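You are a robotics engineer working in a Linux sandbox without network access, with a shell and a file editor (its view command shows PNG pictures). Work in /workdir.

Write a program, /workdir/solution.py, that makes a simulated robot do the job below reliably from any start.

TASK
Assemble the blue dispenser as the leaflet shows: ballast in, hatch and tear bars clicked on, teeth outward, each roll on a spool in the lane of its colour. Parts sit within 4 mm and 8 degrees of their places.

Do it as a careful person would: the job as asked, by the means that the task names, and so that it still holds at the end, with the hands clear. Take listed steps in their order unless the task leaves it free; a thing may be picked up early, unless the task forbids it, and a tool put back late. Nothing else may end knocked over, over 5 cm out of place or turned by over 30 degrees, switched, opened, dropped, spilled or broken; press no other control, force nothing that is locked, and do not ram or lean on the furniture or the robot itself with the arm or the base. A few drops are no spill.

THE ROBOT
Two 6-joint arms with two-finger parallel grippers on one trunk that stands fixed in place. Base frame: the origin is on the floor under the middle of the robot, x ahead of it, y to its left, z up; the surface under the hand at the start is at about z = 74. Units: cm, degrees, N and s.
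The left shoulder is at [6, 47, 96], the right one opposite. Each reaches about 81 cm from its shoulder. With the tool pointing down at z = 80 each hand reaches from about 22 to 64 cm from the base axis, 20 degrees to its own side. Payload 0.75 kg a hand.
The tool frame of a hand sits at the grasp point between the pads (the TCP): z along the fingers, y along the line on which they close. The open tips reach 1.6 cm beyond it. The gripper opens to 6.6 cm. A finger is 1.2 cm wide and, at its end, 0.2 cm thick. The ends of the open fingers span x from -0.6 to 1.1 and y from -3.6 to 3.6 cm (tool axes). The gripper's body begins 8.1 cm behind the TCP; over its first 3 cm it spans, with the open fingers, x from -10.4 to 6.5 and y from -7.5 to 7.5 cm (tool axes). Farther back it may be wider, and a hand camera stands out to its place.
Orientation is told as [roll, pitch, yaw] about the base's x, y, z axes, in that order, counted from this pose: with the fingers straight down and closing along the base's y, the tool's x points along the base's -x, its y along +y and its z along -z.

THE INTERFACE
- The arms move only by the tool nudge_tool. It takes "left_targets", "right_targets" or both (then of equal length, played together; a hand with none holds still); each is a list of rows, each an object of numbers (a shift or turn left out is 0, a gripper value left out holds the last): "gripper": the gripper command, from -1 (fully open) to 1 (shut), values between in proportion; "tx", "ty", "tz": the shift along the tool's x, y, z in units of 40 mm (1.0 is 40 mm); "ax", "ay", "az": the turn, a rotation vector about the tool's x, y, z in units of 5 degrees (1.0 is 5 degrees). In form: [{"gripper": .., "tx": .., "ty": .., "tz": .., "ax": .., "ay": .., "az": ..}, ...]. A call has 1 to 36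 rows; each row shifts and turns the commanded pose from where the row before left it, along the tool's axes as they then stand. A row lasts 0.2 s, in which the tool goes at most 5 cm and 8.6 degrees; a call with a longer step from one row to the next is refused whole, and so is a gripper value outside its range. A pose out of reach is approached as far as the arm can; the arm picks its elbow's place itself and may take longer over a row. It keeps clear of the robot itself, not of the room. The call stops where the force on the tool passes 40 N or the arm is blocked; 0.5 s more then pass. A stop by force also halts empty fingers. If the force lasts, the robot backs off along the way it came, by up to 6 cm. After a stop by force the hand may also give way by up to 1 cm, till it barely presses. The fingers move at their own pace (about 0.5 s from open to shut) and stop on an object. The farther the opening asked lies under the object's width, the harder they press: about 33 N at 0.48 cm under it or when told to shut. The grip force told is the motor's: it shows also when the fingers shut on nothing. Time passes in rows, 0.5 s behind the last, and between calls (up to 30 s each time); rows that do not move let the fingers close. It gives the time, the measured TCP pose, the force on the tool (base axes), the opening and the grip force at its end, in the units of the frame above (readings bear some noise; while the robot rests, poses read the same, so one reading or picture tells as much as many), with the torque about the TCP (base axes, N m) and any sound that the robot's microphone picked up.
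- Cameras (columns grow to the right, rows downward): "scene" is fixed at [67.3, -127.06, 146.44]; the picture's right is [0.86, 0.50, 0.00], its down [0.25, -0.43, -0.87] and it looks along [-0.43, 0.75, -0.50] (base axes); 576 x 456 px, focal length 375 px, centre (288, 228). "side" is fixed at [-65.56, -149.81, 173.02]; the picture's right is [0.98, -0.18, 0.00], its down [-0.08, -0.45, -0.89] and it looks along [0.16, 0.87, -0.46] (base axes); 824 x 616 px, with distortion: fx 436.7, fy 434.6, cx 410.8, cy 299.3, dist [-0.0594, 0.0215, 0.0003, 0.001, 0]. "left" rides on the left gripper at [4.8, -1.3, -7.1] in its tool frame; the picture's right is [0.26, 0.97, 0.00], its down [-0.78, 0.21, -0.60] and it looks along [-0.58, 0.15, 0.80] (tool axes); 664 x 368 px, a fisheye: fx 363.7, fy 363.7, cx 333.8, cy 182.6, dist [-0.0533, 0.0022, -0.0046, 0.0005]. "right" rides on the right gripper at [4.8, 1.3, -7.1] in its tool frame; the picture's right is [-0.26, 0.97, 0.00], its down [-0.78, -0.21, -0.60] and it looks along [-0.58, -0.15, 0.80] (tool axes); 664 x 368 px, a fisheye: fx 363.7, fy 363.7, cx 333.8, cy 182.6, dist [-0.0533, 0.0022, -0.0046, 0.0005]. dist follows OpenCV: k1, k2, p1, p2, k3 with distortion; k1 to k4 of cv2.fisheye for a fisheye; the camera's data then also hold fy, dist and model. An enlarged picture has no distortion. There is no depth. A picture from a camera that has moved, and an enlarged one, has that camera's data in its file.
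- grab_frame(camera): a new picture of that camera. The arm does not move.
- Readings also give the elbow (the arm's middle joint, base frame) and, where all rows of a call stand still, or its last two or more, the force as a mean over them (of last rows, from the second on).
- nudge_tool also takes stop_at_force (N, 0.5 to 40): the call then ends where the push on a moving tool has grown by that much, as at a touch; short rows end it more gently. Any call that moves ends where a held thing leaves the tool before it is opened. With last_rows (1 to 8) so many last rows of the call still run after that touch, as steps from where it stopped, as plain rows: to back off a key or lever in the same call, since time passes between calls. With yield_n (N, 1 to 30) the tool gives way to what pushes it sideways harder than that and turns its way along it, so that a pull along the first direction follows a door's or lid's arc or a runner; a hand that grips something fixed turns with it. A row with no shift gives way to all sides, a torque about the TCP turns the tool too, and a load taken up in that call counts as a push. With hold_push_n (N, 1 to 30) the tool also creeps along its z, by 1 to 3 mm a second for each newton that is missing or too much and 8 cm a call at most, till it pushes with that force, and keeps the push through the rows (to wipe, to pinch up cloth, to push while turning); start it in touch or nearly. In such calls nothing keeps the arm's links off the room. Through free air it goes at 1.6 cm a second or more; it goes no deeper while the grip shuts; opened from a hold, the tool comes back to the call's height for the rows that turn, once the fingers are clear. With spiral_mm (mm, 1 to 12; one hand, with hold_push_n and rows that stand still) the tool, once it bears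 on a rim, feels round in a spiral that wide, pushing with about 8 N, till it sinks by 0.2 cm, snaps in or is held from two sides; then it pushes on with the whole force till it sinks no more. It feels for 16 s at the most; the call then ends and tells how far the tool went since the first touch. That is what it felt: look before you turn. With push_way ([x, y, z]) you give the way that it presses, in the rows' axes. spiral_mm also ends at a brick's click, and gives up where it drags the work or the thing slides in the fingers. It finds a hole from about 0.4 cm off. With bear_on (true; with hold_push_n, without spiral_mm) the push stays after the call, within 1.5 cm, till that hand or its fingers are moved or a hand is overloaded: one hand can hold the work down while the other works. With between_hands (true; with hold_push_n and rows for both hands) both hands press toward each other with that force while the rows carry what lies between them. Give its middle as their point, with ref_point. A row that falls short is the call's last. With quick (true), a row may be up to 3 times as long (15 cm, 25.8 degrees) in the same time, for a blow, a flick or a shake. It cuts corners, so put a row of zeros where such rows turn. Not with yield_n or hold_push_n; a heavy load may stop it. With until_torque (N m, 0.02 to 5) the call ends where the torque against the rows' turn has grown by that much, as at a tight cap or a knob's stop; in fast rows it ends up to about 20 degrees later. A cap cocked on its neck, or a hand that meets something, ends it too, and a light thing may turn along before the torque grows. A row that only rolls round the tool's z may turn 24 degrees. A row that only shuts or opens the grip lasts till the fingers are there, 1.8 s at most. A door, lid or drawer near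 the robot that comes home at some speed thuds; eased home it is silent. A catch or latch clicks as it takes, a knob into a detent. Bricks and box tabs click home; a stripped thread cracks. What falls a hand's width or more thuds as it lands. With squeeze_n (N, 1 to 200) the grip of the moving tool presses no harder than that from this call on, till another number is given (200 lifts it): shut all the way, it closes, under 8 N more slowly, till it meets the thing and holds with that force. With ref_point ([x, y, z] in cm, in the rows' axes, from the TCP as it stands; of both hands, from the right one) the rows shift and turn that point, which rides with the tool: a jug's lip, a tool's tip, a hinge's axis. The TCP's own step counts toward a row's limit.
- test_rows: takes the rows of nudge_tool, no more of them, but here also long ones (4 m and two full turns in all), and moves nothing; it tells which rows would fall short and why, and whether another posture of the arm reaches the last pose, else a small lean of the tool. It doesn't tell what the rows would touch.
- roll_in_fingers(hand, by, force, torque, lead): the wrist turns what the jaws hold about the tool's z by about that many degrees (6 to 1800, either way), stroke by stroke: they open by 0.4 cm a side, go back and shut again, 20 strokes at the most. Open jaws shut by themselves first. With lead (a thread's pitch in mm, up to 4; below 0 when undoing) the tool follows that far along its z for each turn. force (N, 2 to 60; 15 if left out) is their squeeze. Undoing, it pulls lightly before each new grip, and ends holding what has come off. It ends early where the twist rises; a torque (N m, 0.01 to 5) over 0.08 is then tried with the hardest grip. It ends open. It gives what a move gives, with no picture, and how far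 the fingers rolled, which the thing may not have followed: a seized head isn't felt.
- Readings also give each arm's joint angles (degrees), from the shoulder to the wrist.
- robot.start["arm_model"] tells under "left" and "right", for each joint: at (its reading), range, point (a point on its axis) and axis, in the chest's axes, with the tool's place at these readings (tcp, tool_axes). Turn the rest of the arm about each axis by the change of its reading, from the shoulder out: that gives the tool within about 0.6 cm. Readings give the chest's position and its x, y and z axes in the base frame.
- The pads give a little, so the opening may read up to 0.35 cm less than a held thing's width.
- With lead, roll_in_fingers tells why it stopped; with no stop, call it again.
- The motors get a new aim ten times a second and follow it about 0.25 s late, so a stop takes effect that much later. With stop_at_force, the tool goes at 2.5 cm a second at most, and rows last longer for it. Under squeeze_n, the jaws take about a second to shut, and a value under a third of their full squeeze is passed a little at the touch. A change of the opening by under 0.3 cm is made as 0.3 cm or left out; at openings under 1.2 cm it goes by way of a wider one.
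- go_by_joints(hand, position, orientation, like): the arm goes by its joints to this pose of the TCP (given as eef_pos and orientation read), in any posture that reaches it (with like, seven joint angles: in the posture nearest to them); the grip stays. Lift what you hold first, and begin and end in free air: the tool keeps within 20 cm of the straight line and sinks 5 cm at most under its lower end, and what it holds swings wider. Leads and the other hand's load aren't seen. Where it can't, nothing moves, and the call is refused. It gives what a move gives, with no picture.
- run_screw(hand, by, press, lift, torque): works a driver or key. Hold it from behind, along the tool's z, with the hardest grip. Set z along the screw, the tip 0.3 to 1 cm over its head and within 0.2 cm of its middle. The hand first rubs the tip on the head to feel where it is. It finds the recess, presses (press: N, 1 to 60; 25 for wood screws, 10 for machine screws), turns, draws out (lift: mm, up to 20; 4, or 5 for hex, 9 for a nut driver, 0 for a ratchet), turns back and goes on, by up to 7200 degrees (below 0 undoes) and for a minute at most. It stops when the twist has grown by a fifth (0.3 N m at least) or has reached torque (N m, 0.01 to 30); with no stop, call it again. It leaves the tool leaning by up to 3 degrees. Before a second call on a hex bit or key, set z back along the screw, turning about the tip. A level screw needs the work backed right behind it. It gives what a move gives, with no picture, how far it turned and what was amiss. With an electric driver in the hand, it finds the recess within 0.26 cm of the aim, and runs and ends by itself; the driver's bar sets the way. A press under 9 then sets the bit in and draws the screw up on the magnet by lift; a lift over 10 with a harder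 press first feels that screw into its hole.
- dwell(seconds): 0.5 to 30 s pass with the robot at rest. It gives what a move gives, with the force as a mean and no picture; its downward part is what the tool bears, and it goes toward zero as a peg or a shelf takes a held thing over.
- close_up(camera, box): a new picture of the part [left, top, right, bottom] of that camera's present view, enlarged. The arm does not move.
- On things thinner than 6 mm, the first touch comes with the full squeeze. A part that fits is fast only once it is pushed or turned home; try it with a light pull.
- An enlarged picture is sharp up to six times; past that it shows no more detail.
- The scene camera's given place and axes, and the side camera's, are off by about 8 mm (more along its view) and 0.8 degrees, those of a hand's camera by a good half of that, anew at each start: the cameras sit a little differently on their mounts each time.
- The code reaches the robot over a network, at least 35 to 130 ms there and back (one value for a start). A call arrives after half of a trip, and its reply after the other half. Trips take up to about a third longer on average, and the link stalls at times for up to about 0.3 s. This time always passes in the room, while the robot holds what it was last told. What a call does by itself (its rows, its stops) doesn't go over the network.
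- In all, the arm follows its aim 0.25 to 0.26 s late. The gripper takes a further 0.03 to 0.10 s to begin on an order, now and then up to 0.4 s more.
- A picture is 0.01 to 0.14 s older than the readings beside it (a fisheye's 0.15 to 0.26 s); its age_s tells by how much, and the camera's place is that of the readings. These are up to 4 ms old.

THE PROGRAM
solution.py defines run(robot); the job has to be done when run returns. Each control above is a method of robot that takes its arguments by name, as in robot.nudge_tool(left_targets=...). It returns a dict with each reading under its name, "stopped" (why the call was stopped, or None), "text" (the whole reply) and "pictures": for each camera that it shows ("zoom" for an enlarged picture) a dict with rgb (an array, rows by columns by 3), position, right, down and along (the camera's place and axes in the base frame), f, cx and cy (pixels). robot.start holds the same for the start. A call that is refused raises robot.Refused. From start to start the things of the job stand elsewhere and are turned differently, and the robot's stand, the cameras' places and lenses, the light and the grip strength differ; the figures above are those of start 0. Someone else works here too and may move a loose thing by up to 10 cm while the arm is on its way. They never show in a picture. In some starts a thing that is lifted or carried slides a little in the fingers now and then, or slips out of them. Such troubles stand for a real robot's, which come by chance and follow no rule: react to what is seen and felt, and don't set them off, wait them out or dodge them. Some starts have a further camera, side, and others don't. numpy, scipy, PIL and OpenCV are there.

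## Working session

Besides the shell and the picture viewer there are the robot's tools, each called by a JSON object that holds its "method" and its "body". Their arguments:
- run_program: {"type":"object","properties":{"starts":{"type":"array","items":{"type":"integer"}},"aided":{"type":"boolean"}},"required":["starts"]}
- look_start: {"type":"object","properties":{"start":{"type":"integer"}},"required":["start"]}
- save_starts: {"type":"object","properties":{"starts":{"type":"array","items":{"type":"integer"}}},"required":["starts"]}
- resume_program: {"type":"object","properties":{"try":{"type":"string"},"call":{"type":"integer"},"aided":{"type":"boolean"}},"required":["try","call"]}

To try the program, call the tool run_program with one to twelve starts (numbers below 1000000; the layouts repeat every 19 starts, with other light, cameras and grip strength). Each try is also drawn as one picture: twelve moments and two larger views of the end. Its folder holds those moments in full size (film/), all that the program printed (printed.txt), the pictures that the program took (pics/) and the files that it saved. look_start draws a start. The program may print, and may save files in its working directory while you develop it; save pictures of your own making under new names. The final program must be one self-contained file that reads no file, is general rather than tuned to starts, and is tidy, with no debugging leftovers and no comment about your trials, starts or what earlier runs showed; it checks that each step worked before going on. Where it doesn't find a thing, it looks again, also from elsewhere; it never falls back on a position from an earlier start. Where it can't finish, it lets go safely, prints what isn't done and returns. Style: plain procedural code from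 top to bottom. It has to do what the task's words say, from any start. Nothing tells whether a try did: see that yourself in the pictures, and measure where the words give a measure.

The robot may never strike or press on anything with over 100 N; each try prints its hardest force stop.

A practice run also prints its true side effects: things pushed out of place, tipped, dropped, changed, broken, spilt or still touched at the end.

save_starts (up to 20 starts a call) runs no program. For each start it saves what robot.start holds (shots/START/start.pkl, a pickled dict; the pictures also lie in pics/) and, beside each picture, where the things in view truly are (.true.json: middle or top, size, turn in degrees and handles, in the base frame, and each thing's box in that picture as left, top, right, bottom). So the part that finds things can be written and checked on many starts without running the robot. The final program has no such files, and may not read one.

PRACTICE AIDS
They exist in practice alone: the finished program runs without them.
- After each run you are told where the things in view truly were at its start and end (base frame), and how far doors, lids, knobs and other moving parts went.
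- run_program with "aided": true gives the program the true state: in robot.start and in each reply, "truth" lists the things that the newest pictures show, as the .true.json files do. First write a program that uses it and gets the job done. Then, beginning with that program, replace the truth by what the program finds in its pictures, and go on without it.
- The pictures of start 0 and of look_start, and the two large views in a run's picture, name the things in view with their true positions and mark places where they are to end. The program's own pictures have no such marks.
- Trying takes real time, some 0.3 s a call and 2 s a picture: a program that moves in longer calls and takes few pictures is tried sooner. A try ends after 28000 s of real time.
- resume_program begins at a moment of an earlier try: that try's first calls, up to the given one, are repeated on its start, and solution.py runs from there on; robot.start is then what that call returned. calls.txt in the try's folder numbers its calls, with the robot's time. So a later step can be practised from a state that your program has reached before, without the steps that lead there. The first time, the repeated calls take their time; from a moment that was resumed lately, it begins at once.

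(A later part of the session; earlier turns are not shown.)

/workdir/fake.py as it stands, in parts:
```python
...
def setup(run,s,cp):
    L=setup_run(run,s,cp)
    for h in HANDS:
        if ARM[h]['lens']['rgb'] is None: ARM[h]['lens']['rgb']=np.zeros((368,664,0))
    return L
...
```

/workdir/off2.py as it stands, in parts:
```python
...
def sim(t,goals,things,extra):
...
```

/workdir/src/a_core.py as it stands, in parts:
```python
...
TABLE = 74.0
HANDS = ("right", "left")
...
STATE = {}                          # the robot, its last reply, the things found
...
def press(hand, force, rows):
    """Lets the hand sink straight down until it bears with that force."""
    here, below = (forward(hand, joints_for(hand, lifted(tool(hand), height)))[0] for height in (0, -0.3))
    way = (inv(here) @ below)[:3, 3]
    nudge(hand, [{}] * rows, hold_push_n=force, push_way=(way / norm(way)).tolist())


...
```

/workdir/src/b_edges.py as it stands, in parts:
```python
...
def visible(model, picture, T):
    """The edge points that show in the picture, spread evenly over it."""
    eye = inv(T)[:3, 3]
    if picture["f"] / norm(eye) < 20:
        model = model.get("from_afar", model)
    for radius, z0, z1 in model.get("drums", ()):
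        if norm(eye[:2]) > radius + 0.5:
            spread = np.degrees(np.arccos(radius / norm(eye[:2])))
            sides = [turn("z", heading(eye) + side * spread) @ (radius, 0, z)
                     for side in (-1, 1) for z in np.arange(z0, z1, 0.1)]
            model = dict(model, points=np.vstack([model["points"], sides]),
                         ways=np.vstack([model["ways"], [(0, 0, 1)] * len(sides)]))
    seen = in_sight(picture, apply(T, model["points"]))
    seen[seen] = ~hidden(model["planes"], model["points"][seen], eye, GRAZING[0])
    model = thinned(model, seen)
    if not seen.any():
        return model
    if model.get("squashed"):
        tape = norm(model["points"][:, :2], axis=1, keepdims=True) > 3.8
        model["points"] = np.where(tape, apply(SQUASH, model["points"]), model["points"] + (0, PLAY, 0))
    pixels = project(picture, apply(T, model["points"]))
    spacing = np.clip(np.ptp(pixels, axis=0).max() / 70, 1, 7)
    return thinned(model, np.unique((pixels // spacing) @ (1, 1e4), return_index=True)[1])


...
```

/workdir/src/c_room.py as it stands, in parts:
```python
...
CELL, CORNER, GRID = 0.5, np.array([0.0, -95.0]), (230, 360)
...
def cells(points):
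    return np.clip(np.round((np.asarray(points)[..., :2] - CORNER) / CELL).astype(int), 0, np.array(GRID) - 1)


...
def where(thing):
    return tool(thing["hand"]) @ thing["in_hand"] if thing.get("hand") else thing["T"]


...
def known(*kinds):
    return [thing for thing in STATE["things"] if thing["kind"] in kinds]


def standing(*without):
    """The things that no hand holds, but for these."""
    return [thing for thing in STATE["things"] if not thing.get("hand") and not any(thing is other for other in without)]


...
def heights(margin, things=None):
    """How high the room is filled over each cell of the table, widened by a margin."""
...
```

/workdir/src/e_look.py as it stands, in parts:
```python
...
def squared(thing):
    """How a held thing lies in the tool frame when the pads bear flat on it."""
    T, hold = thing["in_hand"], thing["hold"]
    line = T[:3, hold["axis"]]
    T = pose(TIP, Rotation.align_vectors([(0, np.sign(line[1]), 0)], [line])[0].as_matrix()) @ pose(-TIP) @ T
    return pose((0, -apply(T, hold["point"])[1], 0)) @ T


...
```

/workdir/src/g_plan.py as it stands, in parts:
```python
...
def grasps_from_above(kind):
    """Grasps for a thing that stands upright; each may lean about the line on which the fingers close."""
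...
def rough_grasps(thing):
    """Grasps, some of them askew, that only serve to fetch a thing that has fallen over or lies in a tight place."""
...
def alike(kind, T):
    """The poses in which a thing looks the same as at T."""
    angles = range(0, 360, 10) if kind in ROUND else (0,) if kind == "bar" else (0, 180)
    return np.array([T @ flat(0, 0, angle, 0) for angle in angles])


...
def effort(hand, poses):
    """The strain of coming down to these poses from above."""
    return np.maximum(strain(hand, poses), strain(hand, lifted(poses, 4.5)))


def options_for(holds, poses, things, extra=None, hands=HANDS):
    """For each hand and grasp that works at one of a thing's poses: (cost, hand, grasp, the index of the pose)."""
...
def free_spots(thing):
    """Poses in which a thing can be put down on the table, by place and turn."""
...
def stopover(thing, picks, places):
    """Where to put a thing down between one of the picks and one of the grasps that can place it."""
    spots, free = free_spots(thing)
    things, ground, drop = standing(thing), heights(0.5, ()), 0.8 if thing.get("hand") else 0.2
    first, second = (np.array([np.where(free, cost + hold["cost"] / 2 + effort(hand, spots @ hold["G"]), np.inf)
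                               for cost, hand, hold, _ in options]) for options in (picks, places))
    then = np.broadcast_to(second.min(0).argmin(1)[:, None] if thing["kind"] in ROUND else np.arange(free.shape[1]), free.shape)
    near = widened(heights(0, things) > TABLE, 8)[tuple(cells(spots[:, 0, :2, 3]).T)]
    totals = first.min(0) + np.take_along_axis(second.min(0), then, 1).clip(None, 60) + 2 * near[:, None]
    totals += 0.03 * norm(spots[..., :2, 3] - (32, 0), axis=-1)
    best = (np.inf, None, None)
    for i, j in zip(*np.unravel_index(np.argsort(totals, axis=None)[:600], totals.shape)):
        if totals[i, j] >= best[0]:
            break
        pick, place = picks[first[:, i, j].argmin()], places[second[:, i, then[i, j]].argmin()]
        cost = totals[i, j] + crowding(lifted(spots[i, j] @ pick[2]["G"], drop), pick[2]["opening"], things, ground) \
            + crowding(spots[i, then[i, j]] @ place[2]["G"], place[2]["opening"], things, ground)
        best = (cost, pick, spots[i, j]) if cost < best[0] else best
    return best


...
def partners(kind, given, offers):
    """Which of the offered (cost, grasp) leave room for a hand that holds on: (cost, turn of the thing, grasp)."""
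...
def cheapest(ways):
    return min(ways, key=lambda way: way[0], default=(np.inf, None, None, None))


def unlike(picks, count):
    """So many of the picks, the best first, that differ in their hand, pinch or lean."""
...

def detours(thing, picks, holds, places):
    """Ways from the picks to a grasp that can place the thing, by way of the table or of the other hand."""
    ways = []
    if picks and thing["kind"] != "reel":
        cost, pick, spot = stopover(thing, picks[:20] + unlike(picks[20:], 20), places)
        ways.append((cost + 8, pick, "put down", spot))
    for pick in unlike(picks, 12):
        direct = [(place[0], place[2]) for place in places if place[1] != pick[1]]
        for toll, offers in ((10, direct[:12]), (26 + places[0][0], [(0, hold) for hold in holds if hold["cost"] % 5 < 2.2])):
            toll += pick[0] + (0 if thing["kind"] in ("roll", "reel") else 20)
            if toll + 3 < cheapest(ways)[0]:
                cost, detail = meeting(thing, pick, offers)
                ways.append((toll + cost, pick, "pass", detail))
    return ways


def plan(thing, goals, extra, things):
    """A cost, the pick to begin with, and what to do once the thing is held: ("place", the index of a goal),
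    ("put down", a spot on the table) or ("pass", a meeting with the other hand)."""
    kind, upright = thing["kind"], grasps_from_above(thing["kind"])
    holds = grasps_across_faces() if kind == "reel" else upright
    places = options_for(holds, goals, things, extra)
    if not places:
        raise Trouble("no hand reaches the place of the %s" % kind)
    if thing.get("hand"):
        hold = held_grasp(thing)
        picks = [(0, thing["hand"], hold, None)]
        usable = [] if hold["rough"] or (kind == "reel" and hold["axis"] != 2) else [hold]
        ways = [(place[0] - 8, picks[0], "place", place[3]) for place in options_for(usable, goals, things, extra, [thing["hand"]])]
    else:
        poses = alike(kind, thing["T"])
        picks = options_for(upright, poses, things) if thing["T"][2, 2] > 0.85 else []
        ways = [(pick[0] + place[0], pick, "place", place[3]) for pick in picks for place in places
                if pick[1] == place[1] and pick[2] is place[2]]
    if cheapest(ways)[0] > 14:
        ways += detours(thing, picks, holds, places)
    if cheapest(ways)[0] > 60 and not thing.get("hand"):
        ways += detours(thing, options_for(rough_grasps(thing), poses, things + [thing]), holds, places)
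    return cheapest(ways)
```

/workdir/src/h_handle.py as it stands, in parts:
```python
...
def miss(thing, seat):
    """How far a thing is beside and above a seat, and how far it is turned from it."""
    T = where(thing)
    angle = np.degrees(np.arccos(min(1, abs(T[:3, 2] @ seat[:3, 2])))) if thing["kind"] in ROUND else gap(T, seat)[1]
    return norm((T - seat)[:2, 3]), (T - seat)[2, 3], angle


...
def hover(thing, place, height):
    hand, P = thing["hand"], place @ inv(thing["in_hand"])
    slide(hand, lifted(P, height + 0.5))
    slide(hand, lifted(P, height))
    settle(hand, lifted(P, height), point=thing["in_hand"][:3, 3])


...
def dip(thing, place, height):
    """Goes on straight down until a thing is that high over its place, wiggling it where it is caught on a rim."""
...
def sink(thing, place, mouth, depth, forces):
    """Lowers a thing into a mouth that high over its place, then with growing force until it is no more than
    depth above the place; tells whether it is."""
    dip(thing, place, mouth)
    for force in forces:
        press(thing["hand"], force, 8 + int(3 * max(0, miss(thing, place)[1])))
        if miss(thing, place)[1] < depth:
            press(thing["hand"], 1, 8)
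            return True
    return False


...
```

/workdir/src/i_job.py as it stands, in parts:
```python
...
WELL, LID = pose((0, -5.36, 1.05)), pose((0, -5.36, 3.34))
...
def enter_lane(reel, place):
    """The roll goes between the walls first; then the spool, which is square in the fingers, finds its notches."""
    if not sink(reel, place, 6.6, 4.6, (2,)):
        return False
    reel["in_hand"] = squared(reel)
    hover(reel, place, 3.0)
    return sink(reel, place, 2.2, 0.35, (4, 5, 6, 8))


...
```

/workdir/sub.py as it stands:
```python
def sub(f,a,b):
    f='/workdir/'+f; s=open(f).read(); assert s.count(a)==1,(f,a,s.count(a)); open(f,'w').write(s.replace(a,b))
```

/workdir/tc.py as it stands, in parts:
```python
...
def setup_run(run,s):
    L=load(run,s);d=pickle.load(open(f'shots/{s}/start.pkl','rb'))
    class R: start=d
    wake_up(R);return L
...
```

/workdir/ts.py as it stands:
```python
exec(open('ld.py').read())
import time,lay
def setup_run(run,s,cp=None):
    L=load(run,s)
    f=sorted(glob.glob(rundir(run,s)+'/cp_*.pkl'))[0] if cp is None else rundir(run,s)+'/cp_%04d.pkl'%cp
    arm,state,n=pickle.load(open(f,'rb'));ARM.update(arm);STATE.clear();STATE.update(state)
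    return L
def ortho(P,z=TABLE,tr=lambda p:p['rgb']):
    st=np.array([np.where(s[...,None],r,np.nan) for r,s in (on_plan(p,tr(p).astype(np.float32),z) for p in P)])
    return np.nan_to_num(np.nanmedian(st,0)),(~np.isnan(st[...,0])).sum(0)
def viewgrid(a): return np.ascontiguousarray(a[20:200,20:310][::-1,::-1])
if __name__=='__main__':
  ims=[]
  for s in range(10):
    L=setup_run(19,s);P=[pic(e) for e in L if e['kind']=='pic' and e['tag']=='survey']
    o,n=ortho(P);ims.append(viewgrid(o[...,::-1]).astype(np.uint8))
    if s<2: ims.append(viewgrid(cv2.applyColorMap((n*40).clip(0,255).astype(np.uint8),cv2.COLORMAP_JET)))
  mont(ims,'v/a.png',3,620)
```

```bash
cd /workdir && python3 - <<'E'
from sub import sub
sub('src/b_edges.py','eye, GRAZING[0])','eye, 0.05)')
sub('src/h_handle.py','''    dip(thing, place, mouth)
    for force in forces:
        press(''','''    for force in forces:
        dip(thing, place, min(mouth, miss(thing, place)[1] - 0.6))
        press(''')
sub('src/i_job.py','''    reel["in_hand"] = squared(reel)
    hover(reel, place, 3.0)
    return sink(reel, place, 2.2, 0.35, (4, 5, 6, 8))''','''    if miss(reel, place)[1] > 2.2:
        reel["in_hand"] = squared(reel)
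        hover(reel, place, 3.0)
    return miss(reel, place)[1] < 0.4 or sink(reel, place, 2.2, 0.7, (4, 4, 5, 6))''')
E
cat fake.py; cat off2.py; ./tr.sh 25 17 195 480 | grep "plan\|!!\|take_stock" | cut -c1-220 | head -24; ls runs/025_start17/cp*
```

```text
# dry run of single functions with a perfect stand-in robot, to catch slips of the pen
exec(open('th.py').read())
def setup(run,s,cp):
    L=setup_run(run,s,cp)
    for h in HANDS:
        if ARM[h]['lens']['rgb'] is None: ARM[h]['lens']['rgb']=np.zeros((368,664,0))
    return L
def nudge(hand,rows,**o):
    a=ARM[hand];a['q']=a['command'].copy()
    if 'gripper' in rows[0]: a['opening']=(1-rows[0]['gripper'])*3.3
    if o: print('   nudge',o)
def follow(hand,path,opening=None,**o):
    ARM[hand]['q']=ARM[hand]['command']=np.array(path[-1]);print('  go',hand,tool(hand)[:3,3],tool(hand)[:3,2],len(path))
    if opening is not None: ARM[hand]['opening']=opening
def settle(*a,**k): return 0
def close_view(*a,**k): return None
def see_held(*a,**k): pass
def see_standing(t,p): return t['T']
exec(open('th.py').read())
def setup(s):
    STATE.clear();STATE.update(things=[],random=np.random.default_rng(0))
    for h in HANDS: ARM[h]=dict(calibration=np.array([np.zeros(6),FLEX,np.zeros(6)]),holds=None,opening=6.6,q=np.array([0,0,90,0,90,0.]))
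    seen=[]
    for k,c,yaw,name in truths(s):
        z=c[2] if k in ROUND else 74.13 if k=='body' else 74
        t=dict(kind=k,T=flat(c[0],c[1],yaw,z),name=name)
        if k=='bar': t['T']=t['T']@pose((0,.3,0))
        if k=='roll': t['lane']=['cream','purple','red'].index(name.split()[0])
        STATE['things'].append(t)
    STATE['clutter']=TABLE+np.where(PLAN[...,0]<18.5,9.5,0.)
    STATE['tabletop']=footprint(np.vstack([outline(t) for t in standing()]))
def tl(o): return '%s%d/%d%s'%(o[1][0],round(np.degrees(np.arccos(min(1,abs(o[2]['G'][2,2]))))),round(o[2]['width']*10),'!'*o[2]['rough'])
def sim(t,goals,things,extra):
    out=[]
    for _ in range(8):
        try:
            c,pick,act,arg=plan(t,goals,extra,standing(t))
            if c==np.inf: raise Trouble('inf')
        except Trouble as e: t['hand']=None;return ' '.join(out)+' NONE %s'%e
        if not t.get('hand'):
            out.append('%s(%.0f)'%(tl(pick),pick[0]));t.update(hand=pick[1],hold=pick[2],in_hand=inv(pick[2]['G']));continue
        if act=='place':
            T=goals[arg]@inv(t['in_hand']);out.append('=%.0f/%.0f'%(np.degrees(np.arccos(-T[2,2])),effort(t['hand'],T)));t['T']=goals[arg];t['hand']=None;return ' '.join(out)
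        if act=='put down': t['T']=arg;t['hand']=None;out.append('>[%d,%d]'%tuple(arg[:2,3]))
        else:
            t0=time.time()
            try: T,spin,hold=arg
            except Trouble as e: t['hand']=None;return ' '.join(out)+' NOMEET'
            g=t['hand'];o=OTHER[g]
            out.append('pass[%d,%d,%d top%.0f s%.0f,%.0f]'%(*T[:3,3],np.degrees(np.arccos((T@spin)[2,1])),strain(g,T@inv(t['in_hand'])),strain(o,T@spin@hold['G'])))
            t.update(hand=o,hold=hold,in_hand=inv(hold['G']))
    t['hand']=None
    return ' '.join(out)+' LOOP'
if __name__=='__main__':
  for s in map(int,sys.argv[1:]):
    t0=time.time();setup(s);body=known('body')[0];B=body['T'];o=[]
    t=known('ballast')[0];o.append('W '+sim(t,alike('ballast',B@pose((0,-5.36,2.3))),standing(t),.4));t['T']=B@pose((0,-5.36,1.05))
    t=known('hatch')[0];o.append('H '+sim(t,alike('hatch',B@pose((0,-5.36,3.34))),standing(t),.6))
    left=list(LANES)
    for t in sorted(known('bar'),key=lambda t:t['T'][0,3]):
        G=np.array([B@pose((x,-9.525,6.99)) for x in left]);o.append('B '+sim(t,G,standing(t),.8));left.pop(int(norm(G[:,:3,3]-t['T'][:3,3],axis=1).argmin()))
    board=known('board')[0]
    for t in sorted(known('roll'),key=lambda t:t['lane']):
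        S=[x for x in known('spool') if x['T'][2,3]>76.5]
        if not S:
            sp=known('spool')[0];G=np.vstack([alike('spool',board['T']@pose((0,y,2.7))) for y in HOLES]);o.append('S '+sim(sp,G,standing(sp),1));S=[sp]
        G=np.vstack([alike('roll',lifted(x['T'],1.3)) for x in S]);o.append('\n    R '+sim(t,G,standing(t),1.5))
        sp=min(S,key=lambda x:norm(x['T'][:2,3]-t['T'][:2,3]));STATE['things']=standing(sp);t['kind']='reel';t['T']=sp['T']
        G=either_way_up(B@pose((LANES[t['lane']],3.77,6.92),turn('y',90)));o.append('L '+sim(t,G,standing(t),1.0))
    print(s,'%.0fs'%(time.time()-t0),' | '.join(o),flush=True)
 195 plan (77.15 (3.34 left w4.2/t26! 0) put down [52. 5. 74.])
 204 plan (72.21 (0 left w4.2/t27! None) put down [54. 5. 74.])
 211 plan (77.45 (3.47 left w4.2/t29! 0) put down [54. 5. 74.])
 221 plan (72.42 (0 left w4.2/t26! None) put down [54. 5. 74.])
 259 take_stock body[45,-9] roll[43,30] roll[62,27] roll[35,-39] spool[45,14] spool[35,14] board[45,14] hatch[54,5] bar[44,-40] bar[40,-26] bar[53,-33] ballast[50,-11] sp
 259 plan (77.81 (3.64 left w4.2/t29! 0) put down [52. 5. 74.])
 270 plan (71.97 (0 left w4.2/t28! None) put down [52. 5. 74.])
 277 plan (77.61 (3.75 left w4.2/t21! 1) put down [52. 27. 74.])
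 285 plan (72.06 (0 left w4.2/t21! None) put down [52. 27. 74.])
 292 plan (72.23 (0.41 left w1.1/t0 1) put down [52. 27. 74.])
 300 plan (71.82 (0 left w1.1/t1 None) put down [52. 27. 74.])
 307 plan (72.23 (0.41 left w1.1/t0 0) put down [52. 27. 74.])
 315 plan (71.82 (0 left w1.1/t1 None) put down [52. 27. 74.])
 323 plan (72.23 (0.41 left w1.1/t0 0) put down [52. 27. 74.])
 332 plan (71.82 (0 left w1.1/t1 None) put down [52. 27. 74.])
 339 plan (72.23 (0.41 left w1.1/t0 0) put down [52. 27. 74.])
 347 plan (71.82 (0 left w1.1/t1 None) put down [52. 27. 74.])
 385 take_stock body[45,-9] roll[43,30] roll[62,27] roll[35,-39] spool[45,14] spool[35,14] board[45,14] hatch[52,27] bar[44,-40] bar[40,-26] bar[53,-33] ballast[50,-11]
 385 plan (72.23 (0.41 left w1.1/t0 0) put down [52. 27. 74.])
 398 plan (71.82 (0 left w1.1/t1 None) put down [52. 27. 74.])
 406 plan (72.23 (0.41 left w1.1/t0 0) put down [52. 27. 74.])
 416 plan (71.82 (0 left w1.1/t1 None) put down [52. 27. 74.])
 423 plan (72.23 (0.41 left w1.1/t0 0) put down [52. 27. 74.])
 431 plan (71.82 (0 left w1.1/t0 None) put down [52. 27. 74.])
runs/025_start17/cp_0065.pkl
runs/025_start17/cp_0067.pkl
runs/025_start17/cp_0122.pkl
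runs/025_start17/cp_0228.pkl
runs/025_start17/cp_0354.pkl
runs/025_start17/cp_0479.pkl
```

```bash
cd /workdir && cat th.py | head -40; cat > t9.py <<'E'
exec(open('fake.py').read())
setup(25,17,354)
t=known('hatch')[0];B=known('body')[0]['T'];G=B@alike('hatch',LID)
holds=grasps_from_above('hatch');things=standing(t)
places=options_for(holds,G,things,1.0)
tl=lambda o:'%.0f:%s%d/%d%s'%(o[0],o[1][0],round(np.degrees(np.arccos(min(1,abs(o[2]['G'][2,2]))))),round(o[2]['width']*10),'!'*o[2]['rough'])
print([tl(p) for p in places])
spots,free=free_spots(t);print(free.sum(),free.any(1).sum())
sec=np.array([np.where(free, c+h['cost']/2+effort(hand,spots@h['G']),np.inf) for c,hand,h,_ in places]).min(0).min(1)
im=np.zeros((*GRID,3),np.uint8);im[STATE['tabletop']]=(90,90,90);im[heights(0,things)>TABLE]=(0,0,200)
for sp,f,c in zip(spots[:,0],free.any(1),sec):
    i,j=cells(sp[:3,3]);im[i-1:i+1,j-1:j+1]=(0,255,0) if c<30 else (0,255,255) if c<np.inf else (255,0,0) if f else (0,0,0)
cv2.imwrite('v/a.png',cv2.resize(im[::-1,::-1],None,fx=3,fy=3,interpolation=0))
r=options_for(rough_grasps(t),alike('hatch',t['T']),things+[t]);print(len(r),[tl(p) for p in unlike(r,12)])
import collections;print(collections.Counter((p[1],p[2]['width']) for p in r))
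for p in unlike(r,12): print(tl(p),len(partners('hatch',p[2],[(0,h) for h in holds])))
E
time python3 t9.py
```

```text
exec(open('ts.py').read().split("if __name__")[0])
KN=(('body', 'body'), ('weight', 'ballast'), ('hatch', 'hatch'), ('tear', 'bar'), ('board', 'board'), ('roll', 'roll'), ('axle', 'spool'))
def truths(s):
    o=[]
    for t in lay.truth(s%19):
        k=[b for a,b in KN if a in t['name'] and 'bundle' not in t['name']]
        if k: o.append((k[0],np.array(t['centre']),t['yaw'],t['name']))
    return o
['1:r14/12', '1:r14/12', '1:r0/12', '1:r0/12', '1:r26/12', '1:r26/12', '2:r14/12', '2:r14/12', '3:r14/42', '3:r14/42', '3:r14/42', '3:r14/42', '3:r0/42', '3:r0/42', '4:r26/42', '4:r26/42']
5204 386
1128 ['2:l1/37!', '2:l1/37!', '2:l4/37!', '2:l4/37!', '2:l2/42!', '2:l2/42!', '2:l1/12!', '2:l1/12!', '3:l28/12!', '3:l28/12!', '3:l35/12!', '3:l35/12!']
Counter({('left', 1.15): 494, ('left', 3.7): 410, ('left', 4.25): 224})
2:l1/37! 0
2:l1/37! 0
2:l4/37! 0
2:l4/37! 0
2:l2/42! 0
2:l2/42! 0
2:l1/12! 0
2:l1/12! 0
3:l28/12! 0
3:l28/12! 0
3:l35/12! 0
3:l35/12! 0
real	0m13.270s
user	0m13.249s
sys	0m0.088s
```

View /workdir/v/a.png

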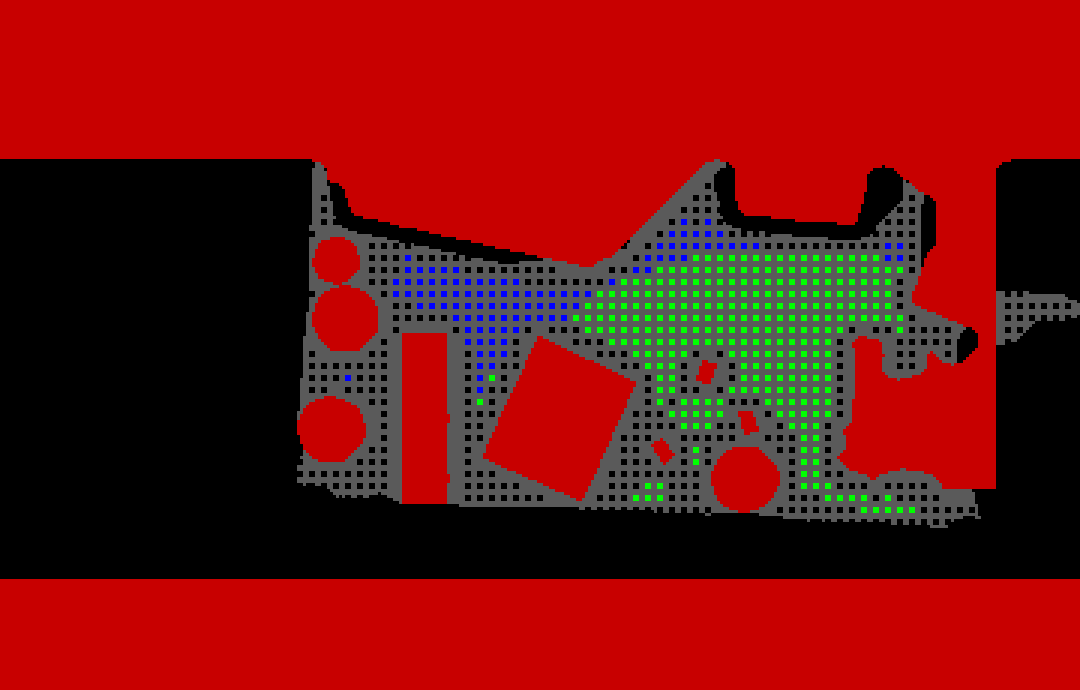

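```bash
cd /workdir && cat src/c_room.py src/d_calib.py; sed -n 1,40p ts.py
```

```text
# ---------------------------------------------------------------- what stands on the table, and ways round it

CELL, CORNER, GRID = 0.5, np.array([0.0, -95.0]), (230, 360)
PLAN = CORNER + CELL * np.moveaxis(np.indices(GRID), 0, -1)     # the place of each cell
BULK = {"body": [(8.9, -10.75, -2.3, 3.8), (7.5, -10.75, -8.0, 8.2), (8.9, -2.4, -0.7, 6.8), (8.9, -0.7, 9.0, 9.2),
                 (8.9, 9.0, 10.75, 7.4)],
        "ballast": [(4.9, -1.4, 1.4, 2.1)], "hatch": [(5.4, -1.9, 1.9, 1.8)], "bar": [(1.7, -1.0, 1.0, 1.1)],
        "board": [(3.6, -14.0, 14.0, 1.2)]}
ROUND = {"roll": (5.4, 1.5), "spool": (3.75, 1.5), "reel": (5.4, 1.5)}


def lattice(x0, x1, y0, y1, z0, z1, step=2.0):
    sides = [np.linspace(a, b, 1 + int(np.ceil((b - a) / step))) for a, b in ((x0, x1), (y0, y1), (z0, z1))]
    return [p for p in itertools.product(*sides) if any(v in (side[0], side[-1]) for v, side in zip(p, sides))]


GRIPPER = np.array(lattice(-2.2, 2.4, -7.2, 7.2, -10.2, -7.8) + lattice(3.5, 6.4, -2.6, 2.6, -9.2, -6.6)
                   + lattice(-10.5, -5, -2.2, 2.2, -13.3, -8.9) + lattice(-2.6, 2.6, -2.4, 2.4, -21, -11, 2.6))


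def cells(points):
    return np.clip(np.round((np.asarray(points)[..., :2] - CORNER) / CELL).astype(int), 0, np.array(GRID) - 1)


def hulls(thing):
    """Corner points of the blocks that a thing fills, in its own frame."""
    if thing["kind"] in ROUND:
        drums = [ROUND[thing["kind"]]] + [(0.4, 2.2)] * (thing["kind"] != "roll")
        return [circle(radius, -half, 16) + circle(radius, half, 16) for radius, half in drums]
    return [box(-half, half, y0, y1, 0, top) for half, y0, y1, top in BULK[thing["kind"]]]


def where(thing):
    return tool(thing["hand"]) @ thing["in_hand"] if thing.get("hand") else thing["T"]


def outline(thing):
    return np.vstack([apply(where(thing), corners) for corners in hulls(thing)])


def known(*kinds):
    return [thing for thing in STATE["things"] if thing["kind"] in kinds]


def standing(*without):
    """The things that no hand holds, but for these."""
    return [thing for thing in STATE["things"] if not thing.get("hand") and not any(thing is other for other in without)]


def footprint(points):
    return cv2.fillConvexPoly(np.zeros(GRID, np.uint8), cv2.convexHull(cells(points)[:, ::-1].astype(np.int32)), 1) > 0


def widened(image, margin):
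    size = 2 * int(round(margin / CELL)) + 1
    return cv2.dilate(image.astype(np.float32), cv2.getStructuringElement(cv2.MORPH_ELLIPSE, (size, size))).astype(image.dtype)


def heights(margin, things=None):
    """How high the room is filled over each cell of the table, widened by a margin."""
    result = STATE["clutter"]
    for thing in standing() if things is None else things:
        for corners in hulls(thing):
            points = apply(thing["T"], corners)
            result = np.maximum(result, footprint(points) * points[:, 2].max())
    return widened(result, margin)


def hand_points(opening, load=None):
    """Points over the gripper, the fingers and a held thing, in the tool frame."""
    corners = np.array(fingers(opening, 1.0)).reshape(2, 2, 4, 3)
    rims = np.concatenate([corners, (corners[:, :, [0, 1]] + corners[:, :, [2, 3]]) / 2], axis=2)
    points = [GRIPPER] + [(rims[:, 0] + back * (rims[:, 1] - rims[:, 0])).reshape(-1, 3)
                          for back in (0, 0.4, 0.8, 1.3, 1.9, 2.6, 3.4, 4.2, 5, 6, 7, 8)]
    if load is not None:
        points += [apply(load["in_hand"], corners) for corners in hulls(load)]
    return np.vstack(points)


def arm_points(hand, q, points):
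    """The hand's points in the room, and those of the forearm's underside."""
    offset = ARM[hand]["calibration"][0]
    T, places = forward(hand, q + offset)[:2]
    forearm = np.linspace(places[2], places[4], 8)
    return np.vstack([apply(T, points), forearm - (0, 0, 4), forearm + (0, 0, 2)])


def headroom(points, ground):
    return (points[:, 2] - ground[tuple(cells(points).T)]).min()


def route(hand, start, goal, opening):
    """Joint readings from start to goal that keep clear of the room and the other arm, or None."""
    own = hand_points(opening, ARM[hand]["holds"])
    other = ARM[OTHER[hand]]
    neighbour = cKDTree(arm_points(OTHER[hand], other["q"], hand_points(other["opening"], other["holds"])))
    ground = heights(2.0)

    def room(q):
        points = arm_points(hand, q, own)
        return min(headroom(points, ground), neighbour.query(points, distance_upper_bound=9)[0].min() - 2)

    def rising(q):
        """The way straight up from q until the hand is over everything near it."""
        T, path = true_pose(hand, q), [q]
        while headroom(arm_points(hand, path[-1], own), ground) < 2.5 and len(path) < 12 \
                and strain(hand, lifted(T, len(path))) < np.inf:
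            path.append(joints_for(hand, lifted(T, len(path))))
        return path

    def raised(q, height):
        T = true_pose(hand, q)
        inward = np.r_[(SHOULDER[hand] - T[:3, 3])[:2], 0]
        options = [pose(inward / norm(inward) * pull + (0, 0, height)) @ T for pull in (0, 1, 2, 3.5, 6, 9)]
        return next((joints_for(hand, option) for option in options if strain(hand, option) < np.inf), q)

    leaving, arriving = rising(start), rising(goal)[::-1]
    start, goal = leaving[-1], arriving[0]
    first, last = room(start) - 0.3, room(goal) - 0.3
    ways = [[]] + [[raised(start, up), raised(goal, over)] for up, over in ((3, 3), (7, 7), (12, 4), (4, 12), (13, 13), (19, 19))]
    for lean, height in itertools.product(((0, 80), (-20, 95), (10, 60)), (6, 12)):
        ways.append([raised(start, height)] + [np.r_[q[0], lean, q[3], 90, q[5]] for q in (start, goal)] + [raised(goal, height)])
    for aside in STATE["random"].normal(size=(150, 2, 6)) * np.linspace(6, 24, 150)[:, None, None]:
        ways.append(list((aside + (start, goal)).clip(JOINT_MIN + 8, JOINT_MAX - 8)))
    best = (-1.5, None)
    for way in ways:
        stops = [start] + way + [goal]
        path = [q for a, b in zip(stops, stops[1:]) for q in joint_line(hand, a, b)]
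        spares = (room(q) - min(3.5, first + np.abs(q - start).max() / 8, last + np.abs(q - goal).max() / 8) for q in path)
        spares = list(itertools.takewhile(lambda spare: spare > best[0] + 0.3, spares))
        if len(spares) == len(path):
            best = (min(spares), leaving[1:] + path + arriving)
        if best[0] > -0.4:
            break
    return best[1]


def travel(hand, T, opening=None):
    """Brings the fingers to T through free air."""
    arm, goal = ARM[hand], joints_for(hand, T)
    for _ in range(3):
        path = route(hand, arm["q"], goal, max(arm["opening"], opening or 0))
        if path is None:
            raise Trouble("there is no free way for the %s arm" % hand)
        far = np.abs(path[-1] - path[max(0, len(path) - 5)]) > 1
        if not follow(hand, path, opening):
            arm["command"] = np.where(far, arm["q"] + SAG + arm["side"] * SLACK / 2, arm["command"])
            return
    raise Trouble("the %s arm is held up on its way" % hand)


def park(hand):
    T = pose((29, np.sign(SHOULDER[hand][1]) * 42, 98), DOWN)
    if gap(tool(hand), T)[0] > 5:
        travel(hand, T)


# ---------------------------------------------------------------- the hand cameras and the joints' offsets

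FLEX = np.array([0, 0, 0, 0.5, 0.35, 0])     # degrees per N m of gravity torque
FREE = (5, 5, 5, 10, 10, 10)


def wake_up(robot):
    """Reads the start and finds each camera's place on its hand from the fingers in its picture."""
    STATE.clear()
    STATE.update(robot=robot, things=[], sightings=[], snapped=False, random=np.random.default_rng(0), tabletop=np.zeros(GRID, bool),
                 clutter=TABLE + np.where(PLAN[..., 0] < 60, 10.0, 27.0))
    for hand in HANDS:
        ARM[hand] = dict(calibration=np.array([np.zeros(6), FLEX, np.zeros(6)]), holds=None)
    take_readings(robot.start)
    for hand in HANDS:
        arm, lens = ARM[hand], robot.start["pictures"][hand]
        arm["command"], arm["side"] = arm["q"].copy(), np.zeros(6)
        camera = pose(lens["position"], np.array([lens["right"], lens["down"], lens["along"]]).T)
        arm["mount"] = from_six(to_six(inv(read_pose(robot.start, hand)) @ camera))
        arm["lens"] = dict(lens, rgb=lens["rgb"][..., :0])
        find_fingers(hand, lens)


def find_fingers(hand, lens):
    arm = ARM[hand]
    picture = dict(prepared(hand, lens), screens=[])
    model = shape(fingers(arm["opening"], 3.6), step=0.08)
    model = thinned(model, model["points"][:, 2] > -1.9)
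    guesses = [pose((0, 0, depth), turn("z", roll)) @ inv(arm["mount"])
               for depth in np.arange(-1.8, 1.9, 0.3) for roll in np.arange(-1.8, 1.9, 0.6)]
    quality, T = best_fit(fit(model, picture, T, (5, 5, 5, 0.25, 0.25, 0.25)) for T in search(model, picture, guesses, 60, 2)[:20])
    if quality > 0.5:
        arm["mount"] = inv(T)


def sight_body(picture, guesses):
    """Looks for the body near these poses of the room and notes the sighting; gives its pose in the room, or None."""
    camera = true_pose(picture["hand"], picture["q"]) @ ARM[picture["hand"]]["mount"]
    leans = from_six(np.array(list(itertools.product([0], [0], (3.5, 5, 6.5), range(-8, 9, 4), range(-8, 9, 4), (-3, 0, 3)))))
    for upright in search(MODELS["body"], picture, inv(camera) @ np.array(guesses), 130, 5)[:4]:
        for T in [upright] + search(MODELS["body"], picture, upright @ leans @ pose((0, 0, -5)), 30, 4)[:3]:
            for reaches in ((16, 14, 10, 10), (10, 7, 7, 5, 5, 3, 3)):
                quality, T = fit(MODELS["body"], picture, T, FREE, reaches)
            if quality > 0.68:
                STATE["sightings"].append((picture["hand"], picture["q"], T))
                return camera @ T
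    return None


def calibrate(body):
    """Fits both arms' joint offsets and the body's place to all sightings of the body."""
    prior = np.array([np.zeros(6), FLEX, np.zeros(6)])
    spread = np.array([[1.5, 0.5, 0.5, 4, 2.5, 4], [0, 0.02, 0.08, 0.25, 0.2, 0], [0.05, 0.05, 0.08, 0.2, 0.2, 0]])

    def unpack(x):
        return body["T"] @ flat(*x[:3], z=0), dict(zip(HANDS, prior + spread * x[3:].reshape(2, 3, 6)))

    def misses(x):
        place, calibration = unpack(x)
        rows = [to_six(inv(true_pose(hand, q, calibration[hand])) @ place @ inv(ARM[hand]["mount"] @ T))
                for hand, q, T in STATE["sightings"]]
        return np.r_[np.ravel(np.array(rows) / [0.04, 0.04, 0.04, 0.12, 0.12, 0.12]), x[3:]]

    result = least_squares(misses, np.zeros(39), max_nfev=5)
    result = least_squares(misses, result.x, loss="cauchy", f_scale=3, max_nfev=6)
    body["T"], calibration = unpack(result.x)
    for hand in HANDS:
        ARM[hand]["calibration"] = calibration[hand]


def on_plan(picture, image, height):
    """An image as it lies over the table's cells at that height, and which cells it shows."""
    points = apply(inv(picture["camera"]), np.dstack([PLAN, np.full(GRID, height)]).reshape(-1, 3))
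    at = project(picture, points).astype(np.float32).reshape(*GRID, 2)
    return cv2.remap(image, at[..., 0], at[..., 1], cv2.INTER_LINEAR), in_sight(picture, points).reshape(GRID)


def viewpoints(hand, point, distance, slant=0, fuss=1.0):
    """Yields tool poses from which the hand's camera has a free view of a point, the easiest first."""
    arm, ground = ARM[hand], heights(2.5)
    angles = STATE["random"].uniform((-180, 0, -180), (180, 60, 180), (4000, 3))
    axes = Rotation.from_euler("ZYZ", angles, degrees=True).as_matrix() @ DOWN
    rays = axes @ arm["mount"][:3, :3] @ (0, -0.15, 0.99)
    poses = pose(np.asarray(point) - distance * rays - axes @ arm["mount"][:3, 3], axes)
    effort = np.nan_to_num(norm(backward(hand, poses) - arm["q"], axis=1)) / 120
    costs = strain(hand, poses) + fuss * (effort + ((np.degrees(np.arccos(-rays[:, 2].clip(-1, 1))) - slant) / 12) ** 2)
    own, walls = hand_points(arm["opening"], arm["holds"]), heights(0.0)
    for i in np.argsort(costs)[:np.sum(costs < 25)]:
        line = point - np.linspace(0.4, 1, 12)[:, None] * distance * rays[i]
        if headroom(apply(poses[i], own), ground) > 3.5 and headroom(line, walls) > 0:
            yield poses[i]


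def go_and_see(hand, point, distance, slant=0):
    """Points the hand's camera at a point; tells whether it could."""
    park(OTHER[hand])
    for T in itertools.islice(viewpoints(hand, point, distance, slant), 12):
        if route(hand, ARM[hand]["q"], joints_for(hand, T), ARM[hand]["opening"]):
            travel(hand, T)
            return True
    return False


def find_body():
    """Looks over the table for a large blue thing, then closely for its turn."""
    for x, y in ((48, -4), (50, -26), (48, 16), (38, -12), (62, -12), (62, 8), (48, -42)):
        hand = "right" if y < 0 else "left"
        if not go_and_see(hand, (x, y, TABLE), 42):
            continue
        picture = wide_view(hand)
        rgb, shown = on_plan(picture, picture["rgb"].astype(np.float32), TABLE + 5)
        blue = ndimage.gaussian_filter(shown * (rgb[..., 2] > 1.4 * rgb[..., 0] + 8).astype(float), 6 / CELL)
        middle = np.r_[PLAN[np.unravel_index(blue.argmax(), GRID)], TABLE + 4]
        if blue.max() > 0.3 and go_and_see(hand, middle, 32, 20):
            picture = close_view(hand, middle + box(-13, 13, -13, 13, -4, 4))
            T = sight_body(picture, [flat(*middle[:2], yaw) for yaw in range(0, 360, 4)])
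            if T is not None:
                return dict(kind="body", T=flat(*apply(T, (0, 0, 4))[:2], heading(T[:3, 0]), TABLE + 0.13))
    raise Trouble("the dispenser was not found")


def learn_arms(body):
    """Sights the body from unlike postures of both arms, and fits the joints' offsets to what was seen."""
    pictures = []
    for hand in HANDS:
        park(OTHER[hand])
        middle = apply(body["T"], (0, 0, 4))
        poses = [T for far in (23, 27, 31) for T in itertools.islice(viewpoints(hand, middle, far, 25, 0.1), 120)]
        joints = backward(hand, np.array(poses)) / (8, 15, 20, 25, 12, 50)
        chosen = [0]
        while len(chosen) < 7:
            chosen.append(norm(joints[:, None] - joints[chosen], axis=2).min(1).argmax())
        for i in sorted(chosen, key=lambda i: joints[i, 5]):
            if route(hand, ARM[hand]["q"], joints_for(hand, poses[i]), OPEN):
                travel(hand, poses[i])
                pictures.append(close_view(hand, outline(body)))
    for turns in (range(-12, 13, 3), range(-21, 22, 3), range(-4, 5, 2)):
        guesses = [body["T"] @ flat(0, 0, yaw, z) for yaw in turns for z in (-1, 1)]
        pictures = [picture for picture in pictures if sight_body(picture, guesses) is None]
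        calibrate(body)
    if min(sum(sighting[0] == hand for sighting in STATE["sightings"]) for hand in HANDS) < 4:
        raise Trouble("the dispenser could not be seen well enough")
exec(open('ld.py').read())
import time,lay
def setup_run(run,s,cp=None):
    L=load(run,s)
    f=sorted(glob.glob(rundir(run,s)+'/cp_*.pkl'))[0] if cp is None else rundir(run,s)+'/cp_%04d.pkl'%cp
    arm,state,n=pickle.load(open(f,'rb'));ARM.update(arm);STATE.clear();STATE.update(state)
    return L
def ortho(P,z=TABLE,tr=lambda p:p['rgb']):
    st=np.array([np.where(s[...,None],r,np.nan) for r,s in (on_plan(p,tr(p).astype(np.float32),z) for p in P)])
    return np.nan_to_num(np.nanmedian(st,0)),(~np.isnan(st[...,0])).sum(0)
def viewgrid(a): return np.ascontiguousarray(a[20:200,20:310][::-1,::-1])
if __name__=='__main__':
  ims=[]
  for s in range(10):
    L=setup_run(19,s);P=[pic(e) for e in L if e['kind']=='pic' and e['tag']=='survey']
    o,n=ortho(P);ims.append(viewgrid(o[...,::-1]).astype(np.uint8))
    if s<2: ims.append(viewgrid(cv2.applyColorMap((n*40).clip(0,255).astype(np.uint8),cv2.COLORMAP_JET)))
  mont(ims,'v/a.png',3,620)
```

```bash
cd /workdir && python3 - <<'E'
from sub import sub
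sub('src/g_plan.py','then, 1).clip(None, 60) + 2','then, 1) + 2')
sub('src/g_plan.py','''def detours(thing, picks, holds, places):
    """Ways from the picks to a grasp that can place the thing, by way of the table or of the other hand."""
    ways = []
    if picks and thing["kind"] != "reel":
        cost, pick, spot = stopover(thing, picks[:20] + unlike(picks[20:], 20), places)
        ways.append((cost + 8, pick, "put down", spot))
    for pick in unlike(picks, 12):
''','''def detours(thing, picks, holds, places, stuck):
    """Ways from the picks to a grasp that can place the thing, by way of the table or of the other hand.
    For a thing that is stuck, any spot will do where it can be taken properly."""
    ways, proper = [], [(45, hand, hold, None) for hand in HANDS for hold in holds[:18]] * stuck
    if picks and thing["kind"] != "reel":
        cost, pick, spot = stopover(thing, picks[:20] + unlike(picks[20:], 20), places + proper)
        ways.append((cost + 8, pick, "put down", spot))
    for count, pick in enumerate(unlike(picks, 70)):
        if count >= 12 and cheapest(ways)[0] < 50:
            break
''')
sub('src/g_plan.py','''    if cheapest(ways)[0] > 14:
        ways += detours(thing, picks, holds, places)
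    if cheapest(ways)[0] > 60 and not thing.get("hand"):
        ways += detours(thing, options_for(rough_grasps(thing), poses, things + [thing]), holds, places)
''','''    stuck = all(pick[2]["rough"] for pick in picks)
    if cheapest(ways)[0] > 14:
        ways += detours(thing, picks, holds, places, stuck)
    if cheapest(ways)[0] > 60 and not thing.get("hand"):
        ways += detours(thing, options_for(rough_grasps(thing), poses, things + [thing]), holds, places, stuck)
''')
E
sed -i "s/STATE\['tabletop'\]=footprint/STATE['tabletop']=footprint/; s/standing(t),.6))/standing(t),1.0))/" off2.py
(timeout 560 python3 off2.py 17 > e1.txt 2>&1 &) ; cat > t9.py <<'E'
exec(open('off2.py').read().split("if __name__")[0])
setup_run(25,17,354)
t=known('hatch')[0];B=known('body')[0]['T'];G=B@alike('hatch',LID);t0=time.time()
print(sim(t,G,None,1.0),time.time()-t0)
E
timeout 500 python3 t9.py; sleep 20; cat e1.txt; grep -h "left the tool" runs/02[0-5]*/trace.txt runs/01*/printed.txt | cut -c1-80 | head; grep -l "left the tool" runs/*/trace.txt runs/*/printed.txt
```

```text
l35/37!(4) pass[38,2,86 top97 s0,0] >[56,-43] r0/12(0) =0/0 17.74114155769348
17 35s W r36/50(5) >[58,-25] r14/12(1) =14/0 | H  NONE inf | B r0/34(0) =0/0 | B r26/34(1) =26/0 | B r36/34(2) =36/4 | 
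    R r26/15(1) =26/1 | L l0/19(0) pass[37,-3,92 top12 s1,0] =0/0 | 
    R l0/15(0) =0/0 | L l0/19(0) pass[39,0,91 top16 s2,0] =0/0 | 
    R l0/15(0) =0/0 | L l0/19(0) pass[39,-3,95 top22 s1,0] =30/0
  75    >> stopped in row 4 (right hand): the held thing left the tool; the comm
 422    >> stopped in row 5 (left hand): the held thing left the tool; the comma
 417    >> stopped in row 6 (left hand): the held thing left the tool; the comma
runs/020_start0/trace.txt
runs/020_start3/trace.txt
runs/025_start15/trace.txt
```

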